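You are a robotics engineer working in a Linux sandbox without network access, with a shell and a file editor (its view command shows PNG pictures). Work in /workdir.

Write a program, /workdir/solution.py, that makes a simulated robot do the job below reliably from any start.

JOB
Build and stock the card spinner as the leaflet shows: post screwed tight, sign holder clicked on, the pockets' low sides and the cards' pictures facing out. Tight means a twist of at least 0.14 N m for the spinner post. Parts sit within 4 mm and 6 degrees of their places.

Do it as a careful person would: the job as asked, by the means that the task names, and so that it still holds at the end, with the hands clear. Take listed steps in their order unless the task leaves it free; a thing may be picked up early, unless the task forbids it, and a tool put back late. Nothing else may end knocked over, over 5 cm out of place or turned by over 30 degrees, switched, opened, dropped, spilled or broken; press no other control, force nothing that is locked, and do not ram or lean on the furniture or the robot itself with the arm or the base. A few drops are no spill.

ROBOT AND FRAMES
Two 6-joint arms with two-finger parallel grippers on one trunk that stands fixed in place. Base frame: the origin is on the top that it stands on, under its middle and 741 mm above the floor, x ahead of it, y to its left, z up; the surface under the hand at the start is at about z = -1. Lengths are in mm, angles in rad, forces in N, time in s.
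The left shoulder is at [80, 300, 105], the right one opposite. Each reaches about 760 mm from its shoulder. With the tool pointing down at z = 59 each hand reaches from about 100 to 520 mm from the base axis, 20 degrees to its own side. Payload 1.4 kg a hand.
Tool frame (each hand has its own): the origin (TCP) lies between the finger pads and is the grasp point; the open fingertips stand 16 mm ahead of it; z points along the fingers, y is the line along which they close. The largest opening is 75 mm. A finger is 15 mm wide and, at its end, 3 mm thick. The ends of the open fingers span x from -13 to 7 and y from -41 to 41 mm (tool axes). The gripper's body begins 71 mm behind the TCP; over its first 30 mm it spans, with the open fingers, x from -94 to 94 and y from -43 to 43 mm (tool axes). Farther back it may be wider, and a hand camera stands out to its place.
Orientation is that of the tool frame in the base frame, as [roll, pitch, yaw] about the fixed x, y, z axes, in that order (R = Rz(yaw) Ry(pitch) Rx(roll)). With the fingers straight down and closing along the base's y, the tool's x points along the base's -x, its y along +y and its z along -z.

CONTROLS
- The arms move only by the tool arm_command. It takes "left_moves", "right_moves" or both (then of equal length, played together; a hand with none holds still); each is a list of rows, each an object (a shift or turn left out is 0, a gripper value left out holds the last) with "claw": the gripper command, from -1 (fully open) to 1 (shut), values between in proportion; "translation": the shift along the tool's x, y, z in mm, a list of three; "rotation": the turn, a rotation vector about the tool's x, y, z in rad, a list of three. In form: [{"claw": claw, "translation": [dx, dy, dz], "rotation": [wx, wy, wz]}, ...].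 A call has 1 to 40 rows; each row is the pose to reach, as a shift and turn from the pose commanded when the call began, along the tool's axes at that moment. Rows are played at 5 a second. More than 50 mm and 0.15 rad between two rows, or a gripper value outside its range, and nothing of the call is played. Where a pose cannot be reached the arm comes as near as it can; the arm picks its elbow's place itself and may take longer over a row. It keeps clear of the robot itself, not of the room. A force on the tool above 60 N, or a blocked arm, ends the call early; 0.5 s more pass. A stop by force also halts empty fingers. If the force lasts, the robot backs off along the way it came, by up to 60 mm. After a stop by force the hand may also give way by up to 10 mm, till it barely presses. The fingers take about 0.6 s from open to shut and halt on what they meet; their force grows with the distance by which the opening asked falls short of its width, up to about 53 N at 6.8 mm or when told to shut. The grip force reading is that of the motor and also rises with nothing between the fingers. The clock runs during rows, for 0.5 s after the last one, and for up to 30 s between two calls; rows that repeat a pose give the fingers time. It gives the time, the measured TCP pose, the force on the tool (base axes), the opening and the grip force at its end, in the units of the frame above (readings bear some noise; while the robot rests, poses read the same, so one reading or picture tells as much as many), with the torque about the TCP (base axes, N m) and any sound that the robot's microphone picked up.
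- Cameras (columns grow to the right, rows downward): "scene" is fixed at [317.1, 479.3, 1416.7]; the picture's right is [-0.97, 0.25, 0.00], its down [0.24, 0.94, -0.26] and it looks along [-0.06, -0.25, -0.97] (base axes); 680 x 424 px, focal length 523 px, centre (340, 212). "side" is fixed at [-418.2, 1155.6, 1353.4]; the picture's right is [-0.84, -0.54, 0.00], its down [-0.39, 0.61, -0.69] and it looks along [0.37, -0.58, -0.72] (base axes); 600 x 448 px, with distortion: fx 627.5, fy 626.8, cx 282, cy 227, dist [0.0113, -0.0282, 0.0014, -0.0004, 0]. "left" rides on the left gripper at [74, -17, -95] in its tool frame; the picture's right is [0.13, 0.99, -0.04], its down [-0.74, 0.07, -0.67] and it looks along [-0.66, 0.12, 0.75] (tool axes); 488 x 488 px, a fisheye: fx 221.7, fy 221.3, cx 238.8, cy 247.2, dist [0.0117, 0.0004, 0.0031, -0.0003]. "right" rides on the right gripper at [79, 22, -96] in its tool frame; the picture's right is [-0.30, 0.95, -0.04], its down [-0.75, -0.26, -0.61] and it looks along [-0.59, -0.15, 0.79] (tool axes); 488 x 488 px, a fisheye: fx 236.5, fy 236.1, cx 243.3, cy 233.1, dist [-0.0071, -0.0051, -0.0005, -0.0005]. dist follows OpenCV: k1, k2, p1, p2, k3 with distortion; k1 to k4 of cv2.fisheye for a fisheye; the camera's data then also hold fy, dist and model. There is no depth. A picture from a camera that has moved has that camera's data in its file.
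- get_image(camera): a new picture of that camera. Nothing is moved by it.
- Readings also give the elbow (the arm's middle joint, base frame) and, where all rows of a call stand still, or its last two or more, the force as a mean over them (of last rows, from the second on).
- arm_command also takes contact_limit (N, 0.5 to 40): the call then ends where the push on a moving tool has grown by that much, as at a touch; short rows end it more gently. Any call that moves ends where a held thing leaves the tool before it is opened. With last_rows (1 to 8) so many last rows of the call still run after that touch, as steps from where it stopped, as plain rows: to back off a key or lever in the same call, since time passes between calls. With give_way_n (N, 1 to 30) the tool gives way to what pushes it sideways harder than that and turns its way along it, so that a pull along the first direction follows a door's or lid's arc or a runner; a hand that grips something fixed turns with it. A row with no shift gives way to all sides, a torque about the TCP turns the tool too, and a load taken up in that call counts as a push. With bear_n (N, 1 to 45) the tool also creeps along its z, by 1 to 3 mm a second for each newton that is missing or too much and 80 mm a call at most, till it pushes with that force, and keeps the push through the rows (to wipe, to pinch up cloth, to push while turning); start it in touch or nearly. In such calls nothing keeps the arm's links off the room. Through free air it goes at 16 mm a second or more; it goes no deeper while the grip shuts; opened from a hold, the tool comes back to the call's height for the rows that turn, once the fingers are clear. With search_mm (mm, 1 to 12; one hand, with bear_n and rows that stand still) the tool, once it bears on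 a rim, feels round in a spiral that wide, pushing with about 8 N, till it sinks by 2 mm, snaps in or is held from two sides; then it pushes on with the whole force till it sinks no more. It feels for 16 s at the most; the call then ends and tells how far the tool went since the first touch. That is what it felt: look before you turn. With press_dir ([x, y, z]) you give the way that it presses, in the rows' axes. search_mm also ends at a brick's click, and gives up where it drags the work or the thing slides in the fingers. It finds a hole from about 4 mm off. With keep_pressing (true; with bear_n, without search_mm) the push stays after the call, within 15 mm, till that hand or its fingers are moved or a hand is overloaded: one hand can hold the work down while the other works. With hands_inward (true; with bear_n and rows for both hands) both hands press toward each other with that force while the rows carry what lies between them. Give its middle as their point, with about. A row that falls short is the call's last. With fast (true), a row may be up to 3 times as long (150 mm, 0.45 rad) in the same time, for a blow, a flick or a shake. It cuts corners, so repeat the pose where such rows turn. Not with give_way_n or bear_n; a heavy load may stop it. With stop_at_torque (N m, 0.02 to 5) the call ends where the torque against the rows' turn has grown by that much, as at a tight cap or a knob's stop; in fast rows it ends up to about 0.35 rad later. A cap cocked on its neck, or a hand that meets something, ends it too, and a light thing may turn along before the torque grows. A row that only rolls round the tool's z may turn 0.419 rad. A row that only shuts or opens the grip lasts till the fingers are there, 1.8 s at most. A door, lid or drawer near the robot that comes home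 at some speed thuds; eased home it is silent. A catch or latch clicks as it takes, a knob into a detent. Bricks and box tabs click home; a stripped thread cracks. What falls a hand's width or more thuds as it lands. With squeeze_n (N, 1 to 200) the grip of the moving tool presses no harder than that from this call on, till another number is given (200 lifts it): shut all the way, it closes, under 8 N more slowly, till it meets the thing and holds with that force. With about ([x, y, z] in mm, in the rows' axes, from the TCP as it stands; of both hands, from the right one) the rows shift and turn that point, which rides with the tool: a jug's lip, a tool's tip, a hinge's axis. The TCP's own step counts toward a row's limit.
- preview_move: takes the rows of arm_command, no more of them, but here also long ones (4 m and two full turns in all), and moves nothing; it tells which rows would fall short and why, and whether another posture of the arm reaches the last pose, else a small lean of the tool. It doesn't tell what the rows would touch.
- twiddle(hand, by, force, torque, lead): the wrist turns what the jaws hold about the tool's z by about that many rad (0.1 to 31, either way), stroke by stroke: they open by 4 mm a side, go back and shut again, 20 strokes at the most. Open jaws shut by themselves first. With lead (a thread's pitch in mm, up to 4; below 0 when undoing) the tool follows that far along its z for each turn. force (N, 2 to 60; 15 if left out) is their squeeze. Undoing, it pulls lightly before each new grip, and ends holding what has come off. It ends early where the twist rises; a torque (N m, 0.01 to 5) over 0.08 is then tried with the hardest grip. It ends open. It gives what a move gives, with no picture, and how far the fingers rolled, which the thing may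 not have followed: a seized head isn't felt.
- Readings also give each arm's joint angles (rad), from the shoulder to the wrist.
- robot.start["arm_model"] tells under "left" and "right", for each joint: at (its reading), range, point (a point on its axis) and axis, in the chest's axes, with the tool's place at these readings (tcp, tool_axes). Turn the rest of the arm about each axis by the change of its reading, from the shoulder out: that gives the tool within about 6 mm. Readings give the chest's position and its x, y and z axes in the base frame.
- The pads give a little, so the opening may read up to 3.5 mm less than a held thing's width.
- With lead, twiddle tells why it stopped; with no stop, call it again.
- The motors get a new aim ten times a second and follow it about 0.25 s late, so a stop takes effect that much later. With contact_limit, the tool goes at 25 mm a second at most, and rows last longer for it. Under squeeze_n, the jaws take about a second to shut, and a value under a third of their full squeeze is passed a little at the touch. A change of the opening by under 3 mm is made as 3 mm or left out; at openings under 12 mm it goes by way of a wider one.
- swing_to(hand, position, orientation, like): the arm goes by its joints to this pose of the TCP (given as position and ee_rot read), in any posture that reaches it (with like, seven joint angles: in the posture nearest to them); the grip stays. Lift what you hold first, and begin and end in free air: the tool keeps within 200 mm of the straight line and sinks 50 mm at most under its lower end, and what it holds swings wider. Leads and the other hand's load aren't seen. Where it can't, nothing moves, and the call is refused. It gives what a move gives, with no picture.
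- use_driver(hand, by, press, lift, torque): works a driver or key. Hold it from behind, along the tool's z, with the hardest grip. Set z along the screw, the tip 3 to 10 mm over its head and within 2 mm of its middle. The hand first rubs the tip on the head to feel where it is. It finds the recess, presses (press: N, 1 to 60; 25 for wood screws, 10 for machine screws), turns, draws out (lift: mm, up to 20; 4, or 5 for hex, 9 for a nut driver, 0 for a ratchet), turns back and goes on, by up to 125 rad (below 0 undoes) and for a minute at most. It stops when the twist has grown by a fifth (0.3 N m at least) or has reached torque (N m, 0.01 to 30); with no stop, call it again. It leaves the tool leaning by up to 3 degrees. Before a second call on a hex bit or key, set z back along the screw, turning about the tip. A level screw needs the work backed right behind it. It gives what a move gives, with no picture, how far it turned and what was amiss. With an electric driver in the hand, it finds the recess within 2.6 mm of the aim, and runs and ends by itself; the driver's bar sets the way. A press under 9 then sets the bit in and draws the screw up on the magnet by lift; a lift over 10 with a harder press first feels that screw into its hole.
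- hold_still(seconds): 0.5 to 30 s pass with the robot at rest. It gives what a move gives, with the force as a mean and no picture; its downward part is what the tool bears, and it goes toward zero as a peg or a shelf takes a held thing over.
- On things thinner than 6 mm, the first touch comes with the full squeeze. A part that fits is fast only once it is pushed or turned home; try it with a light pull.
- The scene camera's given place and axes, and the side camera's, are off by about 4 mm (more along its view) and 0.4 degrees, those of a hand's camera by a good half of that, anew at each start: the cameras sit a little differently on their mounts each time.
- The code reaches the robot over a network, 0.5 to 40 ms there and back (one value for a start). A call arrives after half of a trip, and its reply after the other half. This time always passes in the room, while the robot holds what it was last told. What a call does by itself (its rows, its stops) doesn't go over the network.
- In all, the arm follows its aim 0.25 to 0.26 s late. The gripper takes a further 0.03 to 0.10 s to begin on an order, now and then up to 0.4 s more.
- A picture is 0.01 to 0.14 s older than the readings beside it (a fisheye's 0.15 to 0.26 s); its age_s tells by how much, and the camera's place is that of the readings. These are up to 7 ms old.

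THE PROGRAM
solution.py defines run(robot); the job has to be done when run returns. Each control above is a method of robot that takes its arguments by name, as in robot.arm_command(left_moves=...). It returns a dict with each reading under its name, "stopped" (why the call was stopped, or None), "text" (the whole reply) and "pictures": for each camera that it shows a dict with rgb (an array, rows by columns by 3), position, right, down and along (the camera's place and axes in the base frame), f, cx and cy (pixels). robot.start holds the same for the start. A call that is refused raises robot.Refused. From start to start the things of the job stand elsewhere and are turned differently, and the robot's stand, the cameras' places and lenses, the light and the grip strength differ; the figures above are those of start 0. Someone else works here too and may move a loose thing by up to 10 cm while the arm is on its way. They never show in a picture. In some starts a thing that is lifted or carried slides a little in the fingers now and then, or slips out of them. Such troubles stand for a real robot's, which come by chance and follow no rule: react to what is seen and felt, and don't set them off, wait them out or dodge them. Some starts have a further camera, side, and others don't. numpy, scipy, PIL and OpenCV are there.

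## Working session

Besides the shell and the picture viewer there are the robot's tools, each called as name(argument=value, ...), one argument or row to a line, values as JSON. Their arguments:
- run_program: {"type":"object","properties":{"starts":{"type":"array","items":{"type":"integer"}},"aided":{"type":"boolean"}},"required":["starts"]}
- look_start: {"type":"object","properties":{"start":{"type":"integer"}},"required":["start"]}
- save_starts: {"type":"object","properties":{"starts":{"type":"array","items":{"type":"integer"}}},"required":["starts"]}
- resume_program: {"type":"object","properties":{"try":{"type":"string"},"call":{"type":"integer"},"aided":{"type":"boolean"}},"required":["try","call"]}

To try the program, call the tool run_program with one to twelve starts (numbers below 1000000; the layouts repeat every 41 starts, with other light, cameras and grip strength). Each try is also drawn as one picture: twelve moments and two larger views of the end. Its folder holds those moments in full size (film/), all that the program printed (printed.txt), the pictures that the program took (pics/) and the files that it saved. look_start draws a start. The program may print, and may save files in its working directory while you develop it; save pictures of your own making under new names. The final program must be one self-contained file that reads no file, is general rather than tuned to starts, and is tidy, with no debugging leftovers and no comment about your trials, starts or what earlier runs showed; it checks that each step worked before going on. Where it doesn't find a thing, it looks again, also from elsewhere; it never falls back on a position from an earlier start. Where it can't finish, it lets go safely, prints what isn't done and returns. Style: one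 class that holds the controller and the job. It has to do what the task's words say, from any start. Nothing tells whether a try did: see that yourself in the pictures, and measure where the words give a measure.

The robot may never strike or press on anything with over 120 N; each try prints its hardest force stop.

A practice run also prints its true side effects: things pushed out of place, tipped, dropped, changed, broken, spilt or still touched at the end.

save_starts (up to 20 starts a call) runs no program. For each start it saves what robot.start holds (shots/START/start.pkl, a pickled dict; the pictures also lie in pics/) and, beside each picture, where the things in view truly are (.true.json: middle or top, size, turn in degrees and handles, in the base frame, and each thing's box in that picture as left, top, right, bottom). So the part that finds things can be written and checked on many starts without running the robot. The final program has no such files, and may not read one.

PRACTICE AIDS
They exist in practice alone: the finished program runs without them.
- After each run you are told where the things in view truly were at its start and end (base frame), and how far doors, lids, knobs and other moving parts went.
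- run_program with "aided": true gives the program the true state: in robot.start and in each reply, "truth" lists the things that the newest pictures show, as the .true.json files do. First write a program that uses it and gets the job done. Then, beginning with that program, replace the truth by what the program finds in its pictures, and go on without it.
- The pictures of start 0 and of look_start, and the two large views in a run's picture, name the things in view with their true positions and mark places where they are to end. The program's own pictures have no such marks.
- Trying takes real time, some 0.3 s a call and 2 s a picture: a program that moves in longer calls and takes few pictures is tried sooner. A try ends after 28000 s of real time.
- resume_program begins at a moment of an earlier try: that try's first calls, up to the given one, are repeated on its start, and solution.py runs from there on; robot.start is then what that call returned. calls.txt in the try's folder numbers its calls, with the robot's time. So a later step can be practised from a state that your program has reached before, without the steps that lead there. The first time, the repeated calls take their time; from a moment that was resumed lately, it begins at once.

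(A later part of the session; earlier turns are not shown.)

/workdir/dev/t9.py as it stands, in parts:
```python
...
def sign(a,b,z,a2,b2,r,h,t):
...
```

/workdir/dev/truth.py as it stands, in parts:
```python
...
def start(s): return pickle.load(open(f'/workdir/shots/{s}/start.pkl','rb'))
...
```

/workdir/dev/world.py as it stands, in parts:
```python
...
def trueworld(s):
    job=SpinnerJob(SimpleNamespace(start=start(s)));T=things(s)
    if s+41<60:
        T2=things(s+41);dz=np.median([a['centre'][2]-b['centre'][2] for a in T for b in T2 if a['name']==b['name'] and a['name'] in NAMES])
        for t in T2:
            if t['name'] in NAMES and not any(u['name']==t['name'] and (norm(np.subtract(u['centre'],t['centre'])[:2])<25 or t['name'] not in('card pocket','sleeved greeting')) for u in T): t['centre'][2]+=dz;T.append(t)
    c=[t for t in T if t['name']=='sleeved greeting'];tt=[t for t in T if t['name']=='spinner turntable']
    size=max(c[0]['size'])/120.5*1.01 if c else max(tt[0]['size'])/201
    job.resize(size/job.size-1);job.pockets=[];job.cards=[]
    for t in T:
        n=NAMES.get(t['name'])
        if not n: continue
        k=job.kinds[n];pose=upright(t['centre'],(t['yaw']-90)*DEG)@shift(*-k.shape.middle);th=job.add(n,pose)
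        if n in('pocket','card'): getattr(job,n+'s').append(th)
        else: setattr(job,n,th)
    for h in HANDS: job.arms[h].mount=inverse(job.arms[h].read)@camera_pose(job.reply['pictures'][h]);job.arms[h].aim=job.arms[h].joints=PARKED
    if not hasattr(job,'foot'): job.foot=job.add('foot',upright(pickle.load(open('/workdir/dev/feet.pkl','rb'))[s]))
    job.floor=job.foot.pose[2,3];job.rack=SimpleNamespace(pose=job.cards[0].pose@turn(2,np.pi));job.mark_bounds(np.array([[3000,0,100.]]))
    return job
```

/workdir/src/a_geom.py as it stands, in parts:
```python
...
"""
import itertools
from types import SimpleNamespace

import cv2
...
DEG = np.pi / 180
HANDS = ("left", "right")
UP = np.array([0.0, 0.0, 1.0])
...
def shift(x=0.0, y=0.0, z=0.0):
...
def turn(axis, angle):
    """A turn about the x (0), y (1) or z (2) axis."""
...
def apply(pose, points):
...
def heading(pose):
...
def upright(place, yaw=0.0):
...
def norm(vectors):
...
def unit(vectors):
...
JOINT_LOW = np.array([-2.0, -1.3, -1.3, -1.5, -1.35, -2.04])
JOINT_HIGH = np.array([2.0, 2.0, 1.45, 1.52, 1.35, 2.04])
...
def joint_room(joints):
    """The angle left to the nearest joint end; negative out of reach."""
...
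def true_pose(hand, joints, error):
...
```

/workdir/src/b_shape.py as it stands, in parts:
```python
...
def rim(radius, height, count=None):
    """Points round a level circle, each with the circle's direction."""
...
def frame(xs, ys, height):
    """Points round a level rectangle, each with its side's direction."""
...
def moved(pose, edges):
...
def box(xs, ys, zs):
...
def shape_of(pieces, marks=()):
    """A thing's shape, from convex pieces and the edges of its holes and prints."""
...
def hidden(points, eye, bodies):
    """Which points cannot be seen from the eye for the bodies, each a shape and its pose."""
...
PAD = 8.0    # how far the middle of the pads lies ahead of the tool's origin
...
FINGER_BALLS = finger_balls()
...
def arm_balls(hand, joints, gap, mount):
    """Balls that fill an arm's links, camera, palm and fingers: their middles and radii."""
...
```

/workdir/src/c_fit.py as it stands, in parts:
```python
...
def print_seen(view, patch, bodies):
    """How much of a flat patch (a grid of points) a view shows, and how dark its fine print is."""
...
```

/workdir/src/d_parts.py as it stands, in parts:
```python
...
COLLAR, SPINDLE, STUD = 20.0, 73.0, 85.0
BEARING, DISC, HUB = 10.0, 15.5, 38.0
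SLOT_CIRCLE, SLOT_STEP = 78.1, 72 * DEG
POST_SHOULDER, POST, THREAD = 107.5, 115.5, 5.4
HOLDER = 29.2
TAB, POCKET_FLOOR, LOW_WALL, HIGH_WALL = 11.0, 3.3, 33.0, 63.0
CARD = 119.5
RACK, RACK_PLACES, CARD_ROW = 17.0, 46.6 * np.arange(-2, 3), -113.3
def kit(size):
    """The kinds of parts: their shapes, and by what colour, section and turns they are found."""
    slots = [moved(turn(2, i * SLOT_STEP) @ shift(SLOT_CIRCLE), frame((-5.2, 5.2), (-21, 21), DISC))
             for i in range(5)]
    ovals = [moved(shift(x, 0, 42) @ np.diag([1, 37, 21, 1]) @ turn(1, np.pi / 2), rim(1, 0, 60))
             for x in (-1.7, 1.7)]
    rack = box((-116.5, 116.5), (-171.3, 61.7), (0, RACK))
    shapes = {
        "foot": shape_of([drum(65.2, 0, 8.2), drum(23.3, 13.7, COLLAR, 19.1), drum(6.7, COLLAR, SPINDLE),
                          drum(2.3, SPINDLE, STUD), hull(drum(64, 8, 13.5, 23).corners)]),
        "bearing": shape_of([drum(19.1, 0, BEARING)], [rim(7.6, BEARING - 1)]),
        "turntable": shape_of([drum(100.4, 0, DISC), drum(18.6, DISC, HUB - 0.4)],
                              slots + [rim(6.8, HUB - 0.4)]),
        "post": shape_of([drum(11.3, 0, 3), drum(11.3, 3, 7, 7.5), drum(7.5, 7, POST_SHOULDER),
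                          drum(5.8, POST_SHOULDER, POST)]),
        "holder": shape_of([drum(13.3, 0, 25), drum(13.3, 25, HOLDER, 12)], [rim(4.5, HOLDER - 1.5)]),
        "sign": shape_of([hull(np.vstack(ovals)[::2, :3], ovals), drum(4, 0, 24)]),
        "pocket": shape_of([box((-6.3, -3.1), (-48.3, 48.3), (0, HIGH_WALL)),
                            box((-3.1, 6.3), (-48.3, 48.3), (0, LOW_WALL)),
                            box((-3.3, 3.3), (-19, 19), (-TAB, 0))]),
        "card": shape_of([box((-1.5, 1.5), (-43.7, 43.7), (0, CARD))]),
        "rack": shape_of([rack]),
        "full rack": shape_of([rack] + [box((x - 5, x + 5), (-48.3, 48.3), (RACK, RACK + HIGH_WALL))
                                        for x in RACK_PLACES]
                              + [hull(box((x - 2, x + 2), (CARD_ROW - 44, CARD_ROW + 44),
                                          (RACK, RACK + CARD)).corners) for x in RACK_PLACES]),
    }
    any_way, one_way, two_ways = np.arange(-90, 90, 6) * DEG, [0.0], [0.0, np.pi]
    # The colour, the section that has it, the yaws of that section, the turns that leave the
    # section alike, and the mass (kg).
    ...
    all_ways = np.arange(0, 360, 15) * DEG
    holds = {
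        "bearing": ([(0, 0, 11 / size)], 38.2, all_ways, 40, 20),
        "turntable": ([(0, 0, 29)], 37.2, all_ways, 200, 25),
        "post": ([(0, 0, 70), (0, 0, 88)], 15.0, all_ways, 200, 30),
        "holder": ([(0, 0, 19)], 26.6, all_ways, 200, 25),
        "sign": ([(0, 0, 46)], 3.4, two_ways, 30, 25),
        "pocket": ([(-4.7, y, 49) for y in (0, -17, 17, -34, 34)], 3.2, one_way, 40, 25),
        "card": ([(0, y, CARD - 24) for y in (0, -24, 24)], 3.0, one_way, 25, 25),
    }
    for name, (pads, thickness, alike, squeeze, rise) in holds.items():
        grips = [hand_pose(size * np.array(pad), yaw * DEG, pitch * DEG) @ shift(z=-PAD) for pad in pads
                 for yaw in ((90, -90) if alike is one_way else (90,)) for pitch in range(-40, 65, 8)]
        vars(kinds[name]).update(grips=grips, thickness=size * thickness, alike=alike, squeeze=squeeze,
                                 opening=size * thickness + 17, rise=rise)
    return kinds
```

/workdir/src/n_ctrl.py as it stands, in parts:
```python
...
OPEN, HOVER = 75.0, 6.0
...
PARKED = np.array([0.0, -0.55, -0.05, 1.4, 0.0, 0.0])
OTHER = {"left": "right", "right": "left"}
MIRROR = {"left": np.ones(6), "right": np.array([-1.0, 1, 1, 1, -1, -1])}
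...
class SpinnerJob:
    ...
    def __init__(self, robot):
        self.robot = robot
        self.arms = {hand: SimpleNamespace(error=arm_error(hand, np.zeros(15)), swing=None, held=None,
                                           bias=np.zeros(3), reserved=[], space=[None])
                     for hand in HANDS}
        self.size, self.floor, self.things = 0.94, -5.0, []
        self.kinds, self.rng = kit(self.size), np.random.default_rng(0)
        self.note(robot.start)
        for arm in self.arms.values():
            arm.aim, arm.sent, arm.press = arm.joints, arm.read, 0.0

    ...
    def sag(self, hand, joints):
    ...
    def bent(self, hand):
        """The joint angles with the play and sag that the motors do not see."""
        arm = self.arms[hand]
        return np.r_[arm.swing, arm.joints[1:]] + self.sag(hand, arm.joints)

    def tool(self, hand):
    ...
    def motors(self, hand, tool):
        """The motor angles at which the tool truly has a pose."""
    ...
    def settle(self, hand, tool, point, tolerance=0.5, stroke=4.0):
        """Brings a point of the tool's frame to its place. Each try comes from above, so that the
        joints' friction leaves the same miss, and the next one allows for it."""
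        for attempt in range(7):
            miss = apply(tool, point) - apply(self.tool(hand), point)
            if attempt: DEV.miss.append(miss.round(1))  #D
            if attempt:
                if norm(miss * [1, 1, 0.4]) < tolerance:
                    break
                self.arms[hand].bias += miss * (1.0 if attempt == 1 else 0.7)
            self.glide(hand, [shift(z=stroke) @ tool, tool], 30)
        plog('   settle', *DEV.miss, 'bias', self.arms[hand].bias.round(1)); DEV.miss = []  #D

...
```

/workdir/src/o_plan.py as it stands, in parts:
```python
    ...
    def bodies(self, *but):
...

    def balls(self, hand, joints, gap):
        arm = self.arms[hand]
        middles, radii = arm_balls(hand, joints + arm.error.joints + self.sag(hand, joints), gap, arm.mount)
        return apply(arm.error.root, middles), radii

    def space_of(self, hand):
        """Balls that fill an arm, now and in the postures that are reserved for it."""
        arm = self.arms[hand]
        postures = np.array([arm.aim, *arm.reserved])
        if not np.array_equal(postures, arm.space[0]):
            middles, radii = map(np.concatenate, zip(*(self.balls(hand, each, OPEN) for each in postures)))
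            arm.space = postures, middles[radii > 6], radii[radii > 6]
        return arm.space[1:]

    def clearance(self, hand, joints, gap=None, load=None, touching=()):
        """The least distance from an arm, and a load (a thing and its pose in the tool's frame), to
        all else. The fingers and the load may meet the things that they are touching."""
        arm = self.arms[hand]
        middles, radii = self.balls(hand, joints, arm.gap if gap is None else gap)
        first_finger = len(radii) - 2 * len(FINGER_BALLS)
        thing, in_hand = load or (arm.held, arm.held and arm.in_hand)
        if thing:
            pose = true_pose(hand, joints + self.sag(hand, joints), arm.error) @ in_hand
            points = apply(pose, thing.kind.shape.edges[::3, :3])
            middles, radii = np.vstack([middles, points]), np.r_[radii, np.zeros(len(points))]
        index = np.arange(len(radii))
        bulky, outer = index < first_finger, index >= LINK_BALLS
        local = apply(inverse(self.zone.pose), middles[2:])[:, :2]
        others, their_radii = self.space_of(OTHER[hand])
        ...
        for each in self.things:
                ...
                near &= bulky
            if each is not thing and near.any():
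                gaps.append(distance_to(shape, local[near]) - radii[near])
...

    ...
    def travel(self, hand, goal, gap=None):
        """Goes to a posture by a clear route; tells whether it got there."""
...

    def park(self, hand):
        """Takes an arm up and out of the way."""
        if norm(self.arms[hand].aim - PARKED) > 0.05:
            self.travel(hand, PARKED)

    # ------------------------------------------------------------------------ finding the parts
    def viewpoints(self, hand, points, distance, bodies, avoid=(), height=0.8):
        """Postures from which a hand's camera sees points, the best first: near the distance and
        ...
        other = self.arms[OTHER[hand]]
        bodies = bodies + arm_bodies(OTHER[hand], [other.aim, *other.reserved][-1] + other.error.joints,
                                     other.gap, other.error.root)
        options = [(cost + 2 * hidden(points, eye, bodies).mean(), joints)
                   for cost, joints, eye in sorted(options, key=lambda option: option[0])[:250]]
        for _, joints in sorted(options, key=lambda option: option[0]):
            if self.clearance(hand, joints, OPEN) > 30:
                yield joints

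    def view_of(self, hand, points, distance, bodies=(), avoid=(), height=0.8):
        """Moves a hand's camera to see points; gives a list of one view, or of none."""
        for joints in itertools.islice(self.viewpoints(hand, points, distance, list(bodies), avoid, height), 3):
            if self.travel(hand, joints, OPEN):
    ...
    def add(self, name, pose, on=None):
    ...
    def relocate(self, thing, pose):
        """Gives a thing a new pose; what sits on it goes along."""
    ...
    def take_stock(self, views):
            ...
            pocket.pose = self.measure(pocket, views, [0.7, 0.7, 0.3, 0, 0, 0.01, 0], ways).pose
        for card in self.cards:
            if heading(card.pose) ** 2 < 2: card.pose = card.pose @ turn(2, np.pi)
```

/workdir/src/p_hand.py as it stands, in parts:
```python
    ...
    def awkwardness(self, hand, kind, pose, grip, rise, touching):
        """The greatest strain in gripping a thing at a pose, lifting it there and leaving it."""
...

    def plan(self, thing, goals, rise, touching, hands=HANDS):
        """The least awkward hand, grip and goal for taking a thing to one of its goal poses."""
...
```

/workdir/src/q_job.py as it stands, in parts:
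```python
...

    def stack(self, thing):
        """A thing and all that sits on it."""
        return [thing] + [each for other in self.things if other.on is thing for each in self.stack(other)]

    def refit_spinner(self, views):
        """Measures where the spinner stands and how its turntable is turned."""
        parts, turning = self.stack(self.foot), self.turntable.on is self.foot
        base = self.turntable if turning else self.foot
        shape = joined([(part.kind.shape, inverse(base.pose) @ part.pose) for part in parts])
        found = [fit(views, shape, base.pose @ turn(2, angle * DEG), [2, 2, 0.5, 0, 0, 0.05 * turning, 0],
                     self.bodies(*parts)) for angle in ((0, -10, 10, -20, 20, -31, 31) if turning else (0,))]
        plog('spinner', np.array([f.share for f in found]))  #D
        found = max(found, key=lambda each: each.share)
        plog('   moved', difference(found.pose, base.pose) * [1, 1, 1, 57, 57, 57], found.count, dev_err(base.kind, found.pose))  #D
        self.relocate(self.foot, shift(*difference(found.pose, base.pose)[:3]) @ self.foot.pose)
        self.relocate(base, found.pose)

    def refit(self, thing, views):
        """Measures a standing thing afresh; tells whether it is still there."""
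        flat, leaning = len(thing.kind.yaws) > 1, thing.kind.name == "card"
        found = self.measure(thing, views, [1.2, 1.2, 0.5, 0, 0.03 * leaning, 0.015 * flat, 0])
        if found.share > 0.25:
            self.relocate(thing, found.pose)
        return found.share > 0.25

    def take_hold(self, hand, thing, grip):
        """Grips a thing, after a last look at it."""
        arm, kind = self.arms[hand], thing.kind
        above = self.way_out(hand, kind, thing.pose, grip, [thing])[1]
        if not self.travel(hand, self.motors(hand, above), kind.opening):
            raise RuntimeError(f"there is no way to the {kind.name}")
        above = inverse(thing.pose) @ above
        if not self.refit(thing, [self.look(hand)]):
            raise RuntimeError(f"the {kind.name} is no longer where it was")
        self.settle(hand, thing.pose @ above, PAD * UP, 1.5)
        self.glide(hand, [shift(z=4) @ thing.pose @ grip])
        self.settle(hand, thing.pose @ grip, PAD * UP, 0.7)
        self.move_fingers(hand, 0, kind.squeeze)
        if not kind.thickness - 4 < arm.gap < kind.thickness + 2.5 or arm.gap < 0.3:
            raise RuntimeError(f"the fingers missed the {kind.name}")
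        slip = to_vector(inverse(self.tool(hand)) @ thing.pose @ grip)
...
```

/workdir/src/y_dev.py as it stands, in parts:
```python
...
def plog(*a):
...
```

```bash
cd /workdir; python3 - <<'E'
p='src/d_parts.py';s=open(p).read()
s=s.replace("HOLDER = 29.2","HOLDER, SOCKET = 29.2, 14.0")
s=s.replace('''                            box((-3.3, 3.3), (-19, 19), (-TAB, 0))]),''','''                            box((-4, 4), (-19.5, 19.5), (-TAB, 0))],
                           [frame((-3.1, 3.1), (-45.1, 45.1), LOW_WALL)]),''')
s=s.replace('''"rack": shape_of([rack]),''','''"rack": shape_of([rack], [moved(shift(x, 0, RACK), slot) for x in RACK_PLACES]),''')
s=s.replace('''    slots = [moved(turn(2, i * SLOT_STEP) @ shift(SLOT_CIRCLE), frame((-5.2, 5.2), (-21, 21), DISC))
             for i in range(5)]
''','''    slot = frame((-5.2, 5.2), (-21, 21), 0)
    slots = [turn(2, i * SLOT_STEP) @ shift(SLOT_CIRCLE, 0, DISC) for i in range(5)]
''').replace("slots + [rim(6.8, HUB - 0.4)]","[moved(pose, slot) for pose in slots] + [rim(6.8, HUB - 0.4)]")
s=s.replace('''    return kinds
''','''    # The part that it sits on, its poses there, and how deep it goes in.
    seats = {
        "bearing": ("foot", [upright(COLLAR * UP, yaw) for yaw in all_ways], STUD - COLLAR),
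        "turntable": ("foot", [upright((COLLAR + BEARING) * UP, yaw) for yaw in all_ways],
                      STUD - COLLAR - BEARING),
        "post": ("foot", [upright((SPINDLE + THREAD) * UP, yaw) for yaw in all_ways], STUD - SPINDLE - THREAD),
        "holder": ("post", [upright(POST_SHOULDER * UP, yaw) for yaw in all_ways], POST - POST_SHOULDER),
        "sign": ("holder", [upright((HOLDER - SOCKET) * UP, yaw) for yaw in all_ways], SOCKET),
        "pocket": ("turntable", slots, TAB),
        "card": ("pocket", [shift(1.0, 0, POCKET_FLOOR) @ turn(1, -3 * DEG)], LOW_WALL - POCKET_FLOOR),
    }
    for name, (host, poses, depth) in seats.items():
        vars(kinds[name]).update(host=host, depth=size * depth,
                                 seats=[shift(*(size - 1) * pose[:3, 3]) @ pose for pose in poses])
    return kinds
''')
open(p,'w').write(s)

p='src/o_plan.py';s=open(p).read()
a=s.index("    def space_of");b=s.index("    def clearance")
s=s[:a]+'''    def space_of(self, hand):
        """The balls that fill a resting arm."""
        arm = self.arms[hand]
        if arm.space[0] is not arm.aim:
            middles, radii = self.balls(hand, arm.aim, OPEN)
            arm.space = arm.aim, middles[(radii > 6) | (radii == 0)], radii[(radii > 6) | (radii == 0)]
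        return arm.space[1:]

'''+s[b:]
a=s.index("    def balls");b=s.index("    def space_of")
s=s[:a]+'''    def balls(self, hand, joints, gap):
        """The middles and radii of balls that fill an arm, and of points on what it holds."""
        arm = self.arms[hand]
        bent = joints + self.sag(hand, joints)
        middles, radii = arm_balls(hand, bent + arm.error.joints, gap, arm.mount)
        load = np.zeros((0, 3))
        if arm.held:
            load = apply(true_pose(hand, bent, arm.error) @ arm.in_hand, arm.held.kind.shape.edges[::3, :3])
        return np.vstack([apply(arm.error.root, middles), load]), np.r_[radii, np.zeros(len(load))]

'''+s[b:]
a=s.index("    def clearance");b=s.index("        index = np.arange(len(radii))")
s=s[:a]+'''    def clearance(self, hand, joints, gap=None, touching=()):
        """The least distance from an arm and its load to all else. The fingers and the load may
        meet the things that they are touching."""
        arm = self.arms[hand]
        middles, radii = self.balls(hand, joints, arm.gap if gap is None else gap)
        first_finger = np.count_nonzero(radii) - 2 * len(FINGER_BALLS)
'''+s[b:]
s=s.replace("if each is not thing and near.any()","if each is not arm.held and near.any()")
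s=s.replace('''[other.aim, *other.reserved][-1] + other.error.joints,
                                     other.gap, other.error.root)''','''other.aim + other.error.joints, other.gap, other.error.root)''')
s=s.replace('''        options = [(cost + 2 * hidden(points, eye, bodies).mean(), joints)
                   for cost, joints, eye in sorted(options, key=lambda option: option[0])[:250]]
        for _, joints in sorted(options, key=lambda option: option[0]):
            if self.clearance(hand, joints, OPEN) > 30:
                yield joints
''','''        clear = ((cost + 2 * hidden(points, eye, bodies).mean(), joints)
                 for cost, joints, eye in sorted(options, key=FIRST) if self.clearance(hand, joints, OPEN) > 30)
        return [joints for _, joints in sorted(itertools.islice(clear, 80), key=FIRST)]
''').replace("for joints in itertools.islice(self.viewpoints(hand, points, distance, list(bodies), avoid, height), 3):","for joints in self.viewpoints(hand, points, distance, list(bodies), avoid, height)[:3]:")
s=s.replace('''        for card in self.cards:
            if heading(card.pose) ** 2 < 2: card.pose = card.pose @ turn(2, np.pi)
''','''        for card in self.cards:
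            self.find_picture(card, views)

    def find_picture(self, card, views):
        """Turns a card's pose so that it faces the way that its printed side does."""
        across, up = np.meshgrid(np.linspace(-24, 24, 33), np.linspace(CARD - 31, CARD - 5, 19))
        patch, votes = apply(card.pose, self.size * np.dstack([0 * up, across, up])), 0.0
        for view in views:
            way = view.pose[:3, 3] - patch.mean((0, 1))
            facing = unit(way) @ card.pose[:3, 0]
            seen, darkness = print_seen(view, patch, self.bodies(card))
            weight = seen ** 2 * max(0, abs(facing) - 0.15) * (250 / max(norm(way), 200)) ** 4
            votes += weight * np.sign(facing) * np.log(np.clip(darkness / 0.018, 0.4, 4))
        plog('picture', votes)  #D
        card.pose = card.pose @ turn(2, np.pi * (votes < 0))
''')
open(p,'w').write(s)

p='src/n_ctrl.py';s=open(p).read()
s=s.replace("reserved=[], ","").replace('OTHER = {','FIRST = operator.itemgetter(0)\nOTHER = {')
s=s.replace("self.arms[hand].bias += miss * (1.0 if attempt == 1 else 0.7)","arm.bias = np.clip(arm.bias + miss * (1.0 if attempt == 1 else 0.7), -8, 8)").replace("        for attempt in range(7):\n            miss","        arm = self.arms[hand]\n        for attempt in range(7):\n            miss")
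open(p,'w').write(s)
p='src/a_geom.py';s=open(p).read();s=s.replace("import itertools\n","import itertools\nimport operator\n");open(p,'w').write(s)

p='src/p_hand.py';s=open(p).read()
s=s.replace(''',
                   key=lambda option: option[0])''',", key=FIRST)")
a=s.index("    def plan(")
s=s[:a]+'''    def stack(self, thing):
        """A thing and all that sits on it."""
        return [thing] + [each for other in self.things if other.on is thing for each in self.stack(other)]

    def seats(self, kind):
        """The free seats for a kind of part on the spinner."""
        parts = self.stack(self.foot)
        taken = [part.pose[:3, 3] for part in parts if part.kind is kind]
        return [SimpleNamespace(on=host, pose=pose, depth=kind.depth)
                for host in parts if host.kind.name == kind.host for pose in kind.seats
                if all(norm((host.pose @ pose)[:3, 3] - place) > 20 for place in taken)]

    def headroom(self, seat):
        """How high over its seat a thing is clear of it."""
        return seat.depth + HOVER + 6 + self.size * (HIGH_WALL - LOW_WALL) * (seat.on.kind.name == "pocket")

    def ways_to_take(self, thing):
        """The cost, hand and grip of each way to pick a thing up, and its turn that the grip is for."""
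        kind, ways = thing.kind, []
        for grip, hand in itertools.product(kind.grips, HANDS):
            strain, angle = min((self.awkwardness(hand, kind, thing.pose @ turn(2, angle), grip, kind.rise, [thing]),
                                 angle) for angle in kind.alike)
            cost = strain + 2.5 * (1 + grip[2, 2]) + (apply(grip, PAD * UP)[1] / 30) ** 2
            ways.append((cost, hand, grip, angle))
        return sorted(ways, key=FIRST)

    def plan(self, things, seats, spins=(0.0,)):
        """The least awkward way to take one of some things to one of some seats, after one of
        some turns of the turntable."""
        best, unspun = SimpleNamespace(cost=np.inf), self.turntable.pose
        ways = [(*way, thing) for thing in things for way in self.ways_to_take(thing)]
        for spin in sorted(spins, key=abs):
            self.relocate(self.turntable, unspun @ turn(2, spin))
            toil, tried = (0.8 + 0.2 * abs(spin)) * (spin != 0), set()
            for cost, hand, grip, angle, thing in sorted(ways, key=FIRST):
                if cost + toil >= best.cost or (hand, id(grip)) in tried:
                    continue
                tried.add((hand, id(grip)))
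                for seat in seats:
                    total = cost + toil + self.awkwardness(hand, thing.kind, seat.on.pose @ seat.pose, grip,
                                                           self.headroom(seat), [thing, seat.on])
                    if total < best.cost:
                        turned = SimpleNamespace(**{**vars(seat), "pose": seat.pose @ turn(2, -angle)})
                        best = SimpleNamespace(cost=total, thing=thing, hand=hand, spin=spin, seat=turned,
                                               grip=turn(2, angle) @ grip)
        self.relocate(self.turntable, unspun)
        return best

    def resting_places(self, kind):
        """Seats away from the spinner, where a part can be left and gripped anew."""
        if kind.name in ("pocket", "card"):
            row = CARD_ROW * (kind.name == "card")
            places = [(self.rack, (x, row, RACK), TAB, (0, np.pi)) for x in RACK_PLACES]
        else:
            yaws = np.arange(0, 180, 30) * DEG if kind.name == "sign" else [0]
            places = [(self.board, place, 0, yaws) for place in rim(60, 0, 4)[:, :3]]
            places += [(self.rack, (x, 42, RACK), 0, yaws) for x in RACK_PLACES[::2]]
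        seats = [SimpleNamespace(on=on, pose=upright(self.size * np.array(place), yaw), depth=self.size * depth)
                 for on, place, depth, yaws in places for yaw in yaws]
        return [seat for seat in seats if all(norm((seat.on.pose @ seat.pose - thing.pose)[:3, 3]) > 25
                                              for thing in self.things if thing is not seat.on)]

    def plan_relay(self, thing, seats, spins):
        """The least awkward way to set a thing down so that it can be taken on to one of some seats."""
        options, pose = [(np.inf, None)], thing.pose
        for place in self.resting_places(thing.kind):
            first = self.plan([thing], [place])
            if first.cost < min(options, key=FIRST)[0]:
                thing.pose = place.on.pose @ place.pose
                options.append((first.cost + self.plan([thing], seats, spins).cost, first))
                thing.pose = pose
        return min(options, key=FIRST)

    def plan_spin(self, angle):
        """The hand, the pocket or card and the grip that take the turntable farthest toward an
        angle, and the steps of that turn."""
        unspun, steps = self.turntable.pose, []
        options = [(0.0, hand, part, grip) for part in self.stack(self.turntable)[1:] if len(self.stack(part)) == 1
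                   for grip in part.kind.grips if abs(apply(grip, PAD * UP)[1]) < 1 for hand in HANDS]
        for step in np.linspace(0, angle, int(abs(angle) / 0.11) + 2):
            self.relocate(self.turntable, unspun @ turn(2, step))
            going = [(max(cost, self.awkwardness(hand, part.kind, part.pose, grip, 0, [part]) + 1 + grip[2, 2]),
                      hand, part, grip) for cost, hand, part, grip in options]
            going = [option for option in going if option[0] < 3]
            if not going:
                break
            options, steps = going, steps + [step]
        self.relocate(self.turntable, unspun)
        if len(steps) < 2:
            raise RuntimeError("no hand can turn the turntable")
        return *min(options, key=lambda option: option[0] + (option[2].kind.name == "card"))[1:], steps

    def next_move(self, waiting):
        """The plan for the next of some parts of one kind: to its seat, or to a better place."""
        seats = self.seats(waiting[0].kind)
        spinning = waiting[0].kind.name in ("pocket", "card") and len(self.stack(self.turntable)) > 1
        spins = np.arange(-168, 181, 12) * DEG if spinning else [0.0]
        move = self.plan(waiting, seats, spins)
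        if move.cost > 5:
            cost, relay = min((self.plan_relay(thing, seats, spins) for thing in waiting), key=FIRST)
            move = relay if cost + 1 < move.cost else move
        if move.cost == np.inf:
            raise RuntimeError(f"no hand can take the {waiting[0].kind.name} to its place")
        return move
'''
open(p,'w').write(s)
p='src/q_job.py';s=open(p).read()
a=s.index("    def stack");b=s.index("    def refit_spinner");s=s[:a]+s[b:];open(p,'w').write(s)
E
cat >> dev/world.py <<'E'
def fullworld(s):
    job=trueworld(s);z=job.size
    if not all(hasattr(job,n) for n in('bearing','turntable','post','holder','sign')) or len(job.cards)<5: return None
    R=upright(np.mean([c.pose[:3,3] for c in job.cards],0),heading(job.cards[0].pose)+np.pi)@shift(0,-z*CARD_ROW,-z*RACK)
    if len(job.pockets)==5: R[:2,3]=np.mean([c.pose[:2,3] for c in job.pockets],0)
    job.rack=job.add('rack',R)
    for t in job.cards+job.pockets: t.on=job.rack
    job.board=SimpleNamespace(pose=job.turntable.pose,kind=SimpleNamespace(name='board'))
    return job
E
cat > dev/t2.py <<'E'
from world import *
for s in (range(int(sys.argv[1]),41,2) if len(sys.argv)==2 else map(int,sys.argv[2:])):
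    job=fullworld(s)
    if not job: print(s,'no');continue
    out='%2d '%s;t=time.time()
    try:
      for L in([job.bearing],[job.turntable],[job.post],job.pockets,job.cards,[job.holder],[job.sign]):
        for k in range(25):
            W=[x for x in L if not any(x is y for y in job.stack(job.foot))]
            if not W: break
            m=job.next_move(W)
            if m.spin:
                h,part,g,steps=job.plan_spin(m.spin);job.relocate(job.turntable,job.turntable.pose@turn(2,steps[-1]));out+='(%s%d%s)'%(part.kind.name[0],round(steps[-1]/DEG),'' if abs(steps[-1]-m.spin)<.01 else '/%d'%round(m.spin/DEG));continue
            m.thing.pose=m.seat.on.pose@m.seat.pose;m.thing.on=m.seat.on
            out+='%s%.1f%s '%(m.hand[0],m.cost,'>'+m.seat.on.kind.name if m.seat.on.kind.name in('rack','board') else '')
        out+='|'
    except RuntimeError as e: out+=str(e)
    print(out,int(time.time()-t),flush=True)
E
cd dev; export OMP_NUM_THREADS=1 OPENBLAS_NUM_THREADS=1; (timeout 560 python3 t2.py x 0 5 > o0.txt 2>&1 &  timeout 560 python3 t2.py x 1 36 > o1.txt 2>&1; wait); cat o0.txt o1.txt
```

```text
 0 l0.4 |l0.1 |l0.4 |l0.4 l0.9 l1.4 (p96)l1.1 (p84)l1.5 |l2.8 l2.8 (p96)l3.2 (p72)l3.5 (p12)r3.5 |l0.6 |l2.1 | 14
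 5 r0.9 |l1.1 |r0.7 |r0.5 r0.7 (p96)r0.1 (p72)r0.2 (p72)r0.2 |r3.1 (p-60)r2.5 (p-72)r3.9 no hand can take the card to its place 13
 1 l0.3 |l0.4 |l0.6 |l0.4 l0.8 (p-48)l1.0 (p-72)l1.6 (p-84)l2.8 |l3.0 l3.5 (p96)l3.4 r4.8 (p72)r3.0 |l1.2 |l2.1>board l1.3 | 15
36 l0.0 |l0.0 |l0.2 |l0.3 l0.6 (p12)l0.2 (p-60)l0.3 no hand can take the pocket to its place 6
```

```bash
cd /workdir/dev; sed -n '/^PAD/,$p' ../src/b_shape.py; cat > t.py <<'E'
from world import *
def pit(g): return round(np.arctan2(-g[2,0],-g[2,2])/DEG)
def ds(g): return 'p%d y%d s%d'%(pit(g),round(apply(g,PAD*UP)[1]),round(g[0,1]))
for s,n in((0,'cards'),(5,'cards'),(36,'pockets')):
    job=fullworld(s);print(s,'foot',job.foot.pose[:3,3],'size',job.size)
    if n=='cards':
        for p in job.pockets: p.pose=shift(2000)
    for c in getattr(job,n):
        W=[w for w in job.ways_to_take(c) if w[0]<99]
        o=''
        for w in W[:4]:
            q=job.motors(w[1],c.pose@w[2]);o+=' | %.1f %s %s cl%d w%d'%(w[0],w[1][0],ds(w[2]),job.clearance(w[1],q,20,[c]),job.why)
        print(c.pose[:2,3].round(),round(heading(c.pose)/DEG),len(W),o)
E
python3 t.py
```

```text
PAD = 8.0    # how far the middle of the pads lies ahead of the tool's origin
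# A finger's sections: their z, how far they reach back along x, and their thickness.
FINGER = np.array([(14.5, -5.5, 3), (0, -18, 6.5), (-22, -39, 16), (-43, -65, 35), (-58, -94, 36)])


def finger(side):
    """A finger, with its pad in the plane y = 0."""
    sections = [[(x, side * y, z) for x in (back, 6.5) for y in (0, thickness)]
                for z, back, thickness in FINGER]
    return shape_of([hull(a + b) for a, b in zip(sections, sections[1:])])


FINGERS = {side: finger(side) for side in (-1, 1)}
PALM = shape_of([box((-95, 8), (-50, 50), (-82, -57)), box((-76, -13), (-31, 31), (-200, -82))])


def gripper(tool, gap):
    """A gripper's bodies."""
    return [(PALM, tool)] + [(FINGERS[side], tool @ shift(y=side * gap / 2)) for side in FINGERS]


def finger_balls():
    """Balls that fill the finger on the tool's +y side."""
    balls = [(x, y, -64, 8) for x in np.linspace(-87, 0, 7) for y in (8, 28)]
    for z in (13, 9, 4, -2, -9, -17, -27, -38, -48):
        back, thickness = (np.interp(-z, -FINGER[:, 0], FINGER[:, i]) for i in (1, 2))
        radius = thickness / 2
        balls += [(x, radius, z, radius) for x in np.linspace(back + 1.3 * radius, 6.5 - radius, 4)]
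    return np.array(balls)


LINK_BALLS = 12
FINGER_BALLS = finger_balls()
PALM_BALLS = np.array([(x, y, -72, 12) for x in np.linspace(-83, -5, 6) for y in (-31, -15, 0, 15, 31)]
                      + [(-44, 0, -110, 34), (-44, 0, -150, 34), (-78, 0, -95, 18)])


def arm_balls(hand, joints, gap, mount):
    """Balls that fill an arm's links, camera, palm and fingers: their middles and radii."""
    places, axes, tool = chain(hand, joints)
    fingers, camera = FINGER_BALLS + [0, gap / 2, 0, 0], apply(mount, -12 * UP)
    balls = np.vstack([np.r_[camera, 18], np.linspace((-5, 0, -126, 7), np.r_[camera, 7], 7)[:-1],
                       PALM_BALLS, fingers, fingers * [1, -1, 1, 1]])
    links = np.vstack([np.linspace(places[1], places[2], 5), np.linspace(places[2], places[3], 6)[1:],
                       places[4], places[4] + 55 * axes[4]])
    return np.vstack([links, apply(tool, balls[:, :3])]), np.r_[[46] * LINK_BALLS, balls[:, 3]]


LINK = shape_of([box((-40, 295), (-42, 42), (-42, 70))])
WRIST_LINK = shape_of([box((-40, 110), (-42, 42), (-40, 100))])
PEDESTAL = shape_of([box((-50, 55), (-55, 55), (-120, 40)), box((-45, 45), (-105, 105), (-120, -83))])


def arm_bodies(hand, joints, gap, root):
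    """An arm's bodies, as they hide things from a camera."""
    places, axes, tool = chain(hand, joints)
    bodies = gripper(tool, gap) + [(PEDESTAL, shift(*places[0]))]
    for i, shape in ((1, LINK), (2, LINK), (3, WRIST_LINK)):
        pose, way = shift(*places[i]), unit(places[i + 1] - places[i])
        pose[:3, :3] = np.transpose([way, axes[i], np.cross(way, axes[i])])
        bodies.append((shape, pose))
    return [(shape, root @ pose) for shape, pose in bodies]
0 foot [379.   178.    -0.39] size 0.9974273858921162
[ 245. -168.] -180 38  | 0.9 r p8 y0 s1 cl7 w7 | 1.0 r p16 y0 s1 cl7 w7 | 1.0 r p0 y0 s1 cl6 w7 | 1.3 r p24 y0 s1 cl6 w7
[ 291. -168.] -180 42  | 0.9 r p8 y0 s1 cl7 w8 | 1.0 r p16 y0 s1 cl7 w8 | 1.0 r p0 y0 s1 cl6 w8 | 1.2 r p0 y0 s-1 cl6 w8
[ 338. -168.] -180 38  | 0.9 r p8 y0 s1 cl7 w9 | 1.0 r p16 y0 s1 cl7 w9 | 1.0 r p0 y0 s-1 cl6 w9 | 1.3 r p24 y0 s1 cl6 w9
[ 384. -168.] -180 31  | 1.3 r p16 y0 s1 cl7 w9 | 1.4 r p8 y0 s1 cl7 w9 | 1.5 r p24 y0 s1 cl6 w9 | 1.8 r p-8 y0 s-1 cl4 w7
[ 431. -168.] -180 19  | 1.9 r p24 y0 s1 cl6 w7 | 2.4 r p32 y0 s1 cl5 w7 | 2.5 r p24 y24 s1 cl6 w7 | 2.5 r p40 y0 s1 cl5 w7
5 foot [376.49 -93.45  -0.26] size 1.0225726141078837
[ 171. -344.] 169 0 
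[ 218. -353.] 169 0 
[ 270. -370.] 169 3  | 1.7 r p8 y25 s-1 cl6 w8 | 1.8 r p16 y25 s-1 cl6 w9 | 2.2 r p24 y25 s-1 cl5 w9
[ 311. -370.] 169 4  | 1.0 r p8 y0 s-1 cl6 w10 | 1.7 r p8 y25 s-1 cl6 w9 | 1.8 r p16 y25 s-1 cl6 w10 | 2.2 r p24 y25 s-1 cl5 w8
[ 358. -379.] 169 2  | 1.9 r p16 y25 s-1 cl6 w9 | 1.9 r p-8 y25 s1 cl5 w9
36 foot [248.23 330.46  -7.64] size 0.9471369294605809
[161. 150.] 13 1  | 3.7 r p8 y-32 s-1 cl4 w2
[204. 161.] 13 12  | 0.3 l p16 y0 s1 cl11 w5 | 0.8 l p8 y16 s1 cl9 w11 | 1.3 l p24 y-16 s1 cl7 w12 | 1.4 l p8 y32 s1 cl12 w7
[247. 171.] 13 38  | 0.3 l p16 y0 s1 cl12 w7 | 0.4 l p24 y0 s1 cl12 w7 | 0.6 l p16 y16 s1 cl12 w7 | 0.6 l p32 y0 s1 cl12 w7
[290. 181.] 13 34  | 0.3 l p16 y0 s1 cl12 w7 | 0.4 l p24 y0 s1 cl12 w7 | 0.6 l p16 y16 s1 cl12 w7 | 0.6 l p32 y0 s1 cl12 w7
[333. 191.] 13 42  | 0.3 l p16 y0 s1 cl12 w7 | 0.4 l p24 y0 s1 cl12 w7 | 0.6 l p16 y16 s1 cl12 w7 | 0.6 l p32 y0 s1 cl12 w7
```

```bash
cd /workdir/dev; cat > t.py <<'E'
from world import *
def pit(g): return round(np.arctan2(-g[2,0],-g[2,2])/DEG)
def ds(g): return 'p%d y%d s%d'%(pit(g),round(apply(g,PAD*UP)[1]),round(g[0,1]))
for s,n,k in((5,'cards',2),(22,'cards',2),(36,'pockets',1),(40,'pockets',1)):
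    job=fullworld(s)
    if not job: print(s,'no');continue
    print(s,'foot',job.foot.pose[:3,3],'size',job.size)
    for p in getattr(job,n)[k:]+(job.pockets if n=='cards' else []): p.pose=shift(2000)
    for c in getattr(job,n)[:k][::-1]:
        print(c.pose[:2,3].round(),round(heading(c.pose)/DEG));o=[]
        for h in HANDS:
          for g in c.kind.grips:
            r=[]
            for up in(0,25,46):
                q=job.motors(h,shift(z=up)@c.pose@g);jr=joint_room(q);cl=job.clearance(h,q,16,[c]) if jr>-.1 else -99
                r.append((jr,cl,job.why if cl>-99 else 0,np.argmin(np.minimum(q-JOINT_LOW,JOINT_HIGH-q)) if cl>-99 else 0))
            a=min(r);b=min(r,key=lambda x:x[1])
            if a[0]>-.1: o.append((min(a[0]*100,b[1]),'%s %s j%d:%.2f cl%d w%d'%(h[0],ds(g),a[3],a[0],b[1],b[2])))
        print('   ',' | '.join(x[1] for x in sorted(o)[::-1][:7]));c.pose=shift(2000)
E
python3 t.py; python3 - <<'E'
import pickle
d=pickle.load(open('/workdir/shots/5/start.pkl','rb'))
print([j['range'] for j in d['arm_model']['right']['joints']] if 'joints' in d['arm_model']['right'] else d['arm_model']['right'])
print(d['right_joint angles'])
E
```

```text
5 foot [376.49 -93.45  -0.26] size 1.0225726141078837
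[ 218. -353.] 169
    r p16 y25 s-1 j3:0.00 cl7 w6 | r p8 y25 s-1 j3:0.00 cl7 w6 | r p0 y25 s-1 j3:-0.02 cl7 w6 | r p24 y25 s-1 j3:-0.02 cl7 w6 | r p8 y0 s-1 j3:-0.03 cl7 w6 | r p0 y0 s-1 j3:-0.03 cl7 w6 | r p-8 y25 s1 j3:-0.03 cl6 w6
[ 171. -344.] 169
    r p8 y25 s-1 j3:-0.06 cl29 w5 | r p16 y25 s-1 j3:-0.06 cl27 w5 | r p0 y25 s-1 j3:-0.08 cl31 w5 | r p24 y25 s-1 j3:-0.09 cl25 w5 | r p8 y0 s-1 j3:-0.10 cl22 w5 | l p64 y-25 s-1 j0:0.71 cl-46 w4 | l p64 y25 s-1 j2:0.32 cl-55 w4
22 foot [371.16 -59.96  -0.17] size 0.9387551867219918
[ 228. -344.] 168
    r p8 y23 s-1 j3:0.03 cl8 w6 | r p0 y23 s-1 j3:0.02 cl8 w6 | r p16 y23 s-1 j3:0.02 cl8 w6 | r p0 y-23 s1 j3:0.01 cl8 w6 | r p8 y-23 s1 j3:0.01 cl8 w6 | r p0 y0 s-1 j3:0.01 cl8 w6 | r p-8 y23 s1 j3:0.01 cl3 w6
[ 186. -335.] 168
    r p8 y23 s-1 j3:-0.03 cl29 w5 | r p0 y23 s-1 j3:-0.04 cl31 w5 | r p16 y23 s-1 j3:-0.04 cl28 w5 | r p0 y-23 s1 j3:-0.05 cl27 w5 | r p8 y-23 s1 j3:-0.05 cl26 w5 | r p0 y0 s-1 j3:-0.05 cl26 w5 | r p-8 y23 s-1 j3:-0.06 cl33 w5
36 foot [248.23 330.46  -7.64] size 0.9471369294605809
[161. 150.] 13
    r p8 y-32 s-1 j3:0.13 cl4 w2 | l p16 y-32 s1 j3:0.47 cl1 w7 | l p8 y-16 s1 j3:0.35 cl1 w7 | l p8 y-32 s1 j3:0.37 cl1 w7 | r p16 y-16 s-1 j3:0.32 cl1 w6 | r p16 y-32 s-1 j3:0.36 cl1 w6 | l p0 y0 s1 j3:0.25 cl1 w7
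40 foot [247.47 396.37  -4.66] size 0.9219917012448132
[146. 147.] 16
    r p32 y0 s-1 j0:0.67 cl9 w2 | r p40 y16 s-1 j0:0.68 cl8 w7 | r p48 y16 s-1 j0:0.71 cl6 w7 | r p48 y31 s-1 j0:0.69 cl6 w7 | r p40 y31 s-1 j0:0.66 cl6 w2 | r p24 y-16 s-1 j3:0.54 cl6 w2 | r p40 y0 s-1 j0:0.70 cl5 w7
{'at': [-1.08525, 0.3728, 0.0, 1.39399, 1.35804, 1.58354, -1.0828], 'range': [[-2.58309, 3.01942], [-1.53589, 2.05949], [0.0, 0.0], [0.03491, 3.05433], [-1.53589, 1.53589], [0.03491, 3.10669], [-2.05949, 2.05949]], 'point': [[60.0, -300.0, -40.9], [69.4, -317.7, 0.0], [69.4, -317.7, 0.0], [114.2, -402.7, 245.9], [231.9, -625.6, 257.0], [250.8, -661.6, 183.7], [232.3, -627.4, 147.8]], 'axis': [[0.0, 0.0, 1.0], [0.8844, 0.4668, 0.0], [0.0, 0.0, 0.0], [0.8844, 0.4668, 0.0], [0.8844, 0.4668, 0.0], [-0.4667, 0.8843, -0.0167], [-0.0035, -0.0208, -0.9998]], 'slides': [False, False, False, False, False, False, False], 'tcp': [187.8, -630.0, 16.9], 'tool_axes': [[-1.0, 0.0025, 0.0035], [0.0024, 0.9998, -0.0208], [-0.0035, -0.0208, -0.9998]]}
[-1.086, 0.374, 0.0, 1.395, 1.358, 1.583, -1.082]
```

```bash
cd /workdir; python3 - <<'E'
p='src/o_plan.py';s=open(p).read()
s=s.replace('''        if norm(self.arms[hand].aim - PARKED) > 0.05:
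            self.travel(hand, PARKED)
''','''        berth = self.berth(hand)
        if norm(self.arms[hand].aim - berth) > 0.05:
            self.travel(hand, berth)
''').replace('''    def park(self, hand):''','''    def berth(self, hand):
        """An arm's raised posture, swung as far aside as there is room."""
        postures = [(PARKED + [swing, 0, 0, 0, 0, 0]) * MIRROR[hand] for swing in (0.9, 0.6, 0.3)]
        return next((joints for joints in postures if self.clearance(hand, joints, OPEN) > 28), PARKED)

    def park(self, hand):''')
open(p,'w').write(s)
p='src/d_parts.py';s=open(p).read()
s=s.replace("(0, y, CARD - 24) for y in (0, -24, 24)","(0, y, CARD - 18) for y in (0, -24, 24)").replace("range(-40, 65, 8)","range(-40, 81, 8)")
s=s.replace("opening=size * thickness + 17","opening=size * thickness + (17 if thickness > 6 else 14)")
open(p,'w').write(s)
p='dev/world.py';s=open(p).read()
s=s.replace("    job.board=Simple","    for h in HANDS: job.arms[h].aim=job.berth(h)\n    job.board=Simple")
s=s.replace("pose=upright(t['centre'],(t['yaw']-90)*DEG)@","pose=upright(t['centre'],(t['yaw']-90)*DEG)@turn(1,-4*DEG*(n=='card'))@")
open(p,'w').write(s)
p='dev/t2.py';s=open(p).read()
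s=s.replace("out='%2d '%s;","out='%2d %d%d '%(s,job.arms['left'].aim[0]*10,-job.arms['right'].aim[0]*10);").replace("'%s%.1f%s '%(m.hand[0],m.cost,","'%s%.0f%s'%(m.hand[0],m.cost,").replace("'(%s%d%s)'%(part.kind.name[0],","'(%s%d%s)'%('c'*(part.kind.name=='card'),")
open(p,'w').write(s)
E
cd dev; export OMP_NUM_THREADS=1 OPENBLAS_NUM_THREADS=1; (timeout 570 python3 t2.py 0 > o0.txt 2>&1 &  timeout 570 python3 t2.py 1 > o1.txt 2>&1; wait); cat o0.txt o1.txt | sort -n
```

```text
 0 93 l0|l0|l0|l0l1l1(96)l1(84)l1|l3l3(96)l3r3(84)r3|l1|l2| 13
 1 93 l0|l0|l1|l0l1(-48)l1(-72)l2(-84)l3|l3l3(24)r3(72)r3(72)r2|l1|l2>boardl1| 17
 2 93 l0|l0|l1|l0l1(-36)l1(-72)l1(-72)l1|l2l3r3(84)r3(72)r3|l1|l2| 14
 3 93 l1|l0|l0|l0l1l1(-60)l1(-72)l1|l2l3(60)l3(84)l3(c60)l2|l0|l1| 15
 4 99 l1|l1|l1|r1l1r1(60)r1(144)r1|r3(-24)r2l3(c120)r3r2>rack(c72)r2|l1|l1| 19
 5 99 r1|l1|r1|r1r1(96)r0r1l1|l4(72)l3no hand can take the card to its place 9
 6 90 l0|l0|l0|l0l0l1(-48)l0(-72)l0|l1l1(48)l1(72)l1(c72)l1|l0|l1| 15
 7 93 l0|l0|l0|l0l0l1(-84)l1(-72)l1|l2l3r3(c-108/-120)l2(c-60)l3|l1|l1| 13
 8 90 l0|l0|l0|l1l1l1l1(-36)l1|l1l1(60)l1(72)l2(c72)l1|l0|l1| 15
 9 93 l0|l0|l1|l0l1l1l2(120)l2|r2l2(108)r2(72)r2(60)r2|l1|l1| 15
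10 99 r0|l1|r1|r0r1r1r1(-156)r1|r1(-60)r1(-72)r2(-72)r2(c-48)r3|l1|l2| 19
11 93 l1|l0|l0|l0l1l1l2(72)l2|l2l3(84)l3(48)l2(c72)l2|l1|l1>boardl1| 20
12 90 l0|l0|l0|l1l1l1(-36)l0(-60)l2|l1l1(36)l1(72)l1(c72)l1|l0|l1| 17
13 93 l0|l0|l0|l0l0l1(48)l1(84)l1|l2l2(48)r2(72)r2(c96)l2|l1|l1| 19
14 93 l0|l0|l0|l0l1l1(108)l1(60)l2|r2l2(60)r2(72)r2(c108)l1|l1|l1| 21
15 09 r0|r0|r0|r0r0r1(12)r1(-60)r1|r1r1(-84)r0(-72)r1(c-48)r1|r0|r1| 14
16 93 l0|l0|l0|l0l0l1l2(108)l1|l1(-72)l2(-60)l2(-72)l3(c-48)l3|l1|l2>rackl1| 22
17 09 r0|r0|r0|r0r0r0r1(-36)r0|r1r1(-96)r0(-72)r0(-72)r0|r0|r1| 15
18 93 l0|l0|l0|l1l1l1l2(120)l1|l2l3(24)r2(72)r2(72)r2|l1|l1| 19
19 99 r0|l1|r1|r0r1r1r1(-144)r0|r1(24)r1(72)r1(60)r1(c84)r1|r1|r2| 22
20 93 l0|l0|l0|l0l1l2(-36)l1r2|r2l2(96)r2(72)r2(c72)r1|l1|l3| 19
21 90 l0|l0|l0|l0l1l1(108)l1(72)l1|l2l2(72)l2(72)l2(c72)l1|l1|l2| 21
22 99 l1|l1|r1|r1r1(84)r0r1(138/144)r0|l5(84)l5no hand can take the card to its place 17
23 93 l0|l0|l1|l0l1(84)l1l2(132)l2|r2l2(84)r2(72)r2(72)r2|l1|l1| 21
24 99 l0|l0|l0|l1l1l1l1(-60)l1|l2r2l2(-84)l2(c-72)l2|l0|l1| 18
25 99 r0|l1|r1|r0r1r1(-132)r0r1|r1r2(72)r1(72)r2(c72)r3|r1|r1| 20
26 99 l1|l0|l1|r0r1r1(-150/-156)r0r1|r2l2(-60)r2(-72)r3r2>rack(c-72)r1|l1|l3| 23
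27 99 l0|l0|l1|l1l1r1r2(-108)r2|r3l2(-48)r3(132)l4(72)l4|l1|l1| 27
28 99 r0|l1|r1|r1r1r1(-143/-168)r1r2|r2(60)r2(72)r2(60)r2(c84)r3|r1|l1>boardl1| 30
29 99 r0|l1|r1|r0r0r1r2(-156)r1|r1(60)r1(72)r2(72)r2(c72)r3|r1|l2| 22
30 93 l0|l0|l0|l0l0l1(-60)l1(-72)l1|l2l2r3(-96)l2(c-72)l1|l0|l1>boardl1| 22
31 90 l0|l0|l0|l0l0(-48)l0(-72)l0(-72)l1|l1l2(60)l1(72)l1(c72)l1|l1|l0>boardl1| 23
32 90 l0|l0|l0|l0l0l0(-84)l0(-72)l1|l1l2(84)l1(72)l1(c72)l1|l1|l1| 19
33 90 l0|l0|l0|l0l1(-36)l0(-72)l1(-72)l1|l1l2(48)l1(96)l2(c60)l1|l0|l1| 22
34 99 l1|l1|l1|l1r1l2r2(-72)r1|l4l4r1>rackl2r1>rackr3l3>rack(c48)r2|l1|l1| 31
35 99 r1|l1|r1|r1r1r2(-102/-108)r1r2|r2(-60)r2(-72)r2(c-72)r3(c-60)r3|r1|l2| 22
36 90 l0|l0|l0|l0l1(12)l0(-60)l0r5>rack(-60)l0|l1(36)l0(c72)l0(c72)l0(c72)l0|l0|l2| 21
37 99 r0|l1|r1|r0r1r1r1(-131/-144)r1|r1r1(72)r1(84)r1(c48)r2|r1|l2| 23
38 93 l1|l0|l0|l0l0l1(-60)l1(-60)l1|l1l2(48)l2(84)l2r3|l1|l1| 19
39 99 l1|l0|l1|l1l1r1(36)r1(-96)r1|l3l3(96)l2r3(c96)r2|l1|l0>boardl1| 23
40 90 l0|l0|l0|l0l1l0l1r6>rack(-72)l0|l1l1(-72)l0(-72)l0(c-72)l0|l0|l0>boardl1| 20
```

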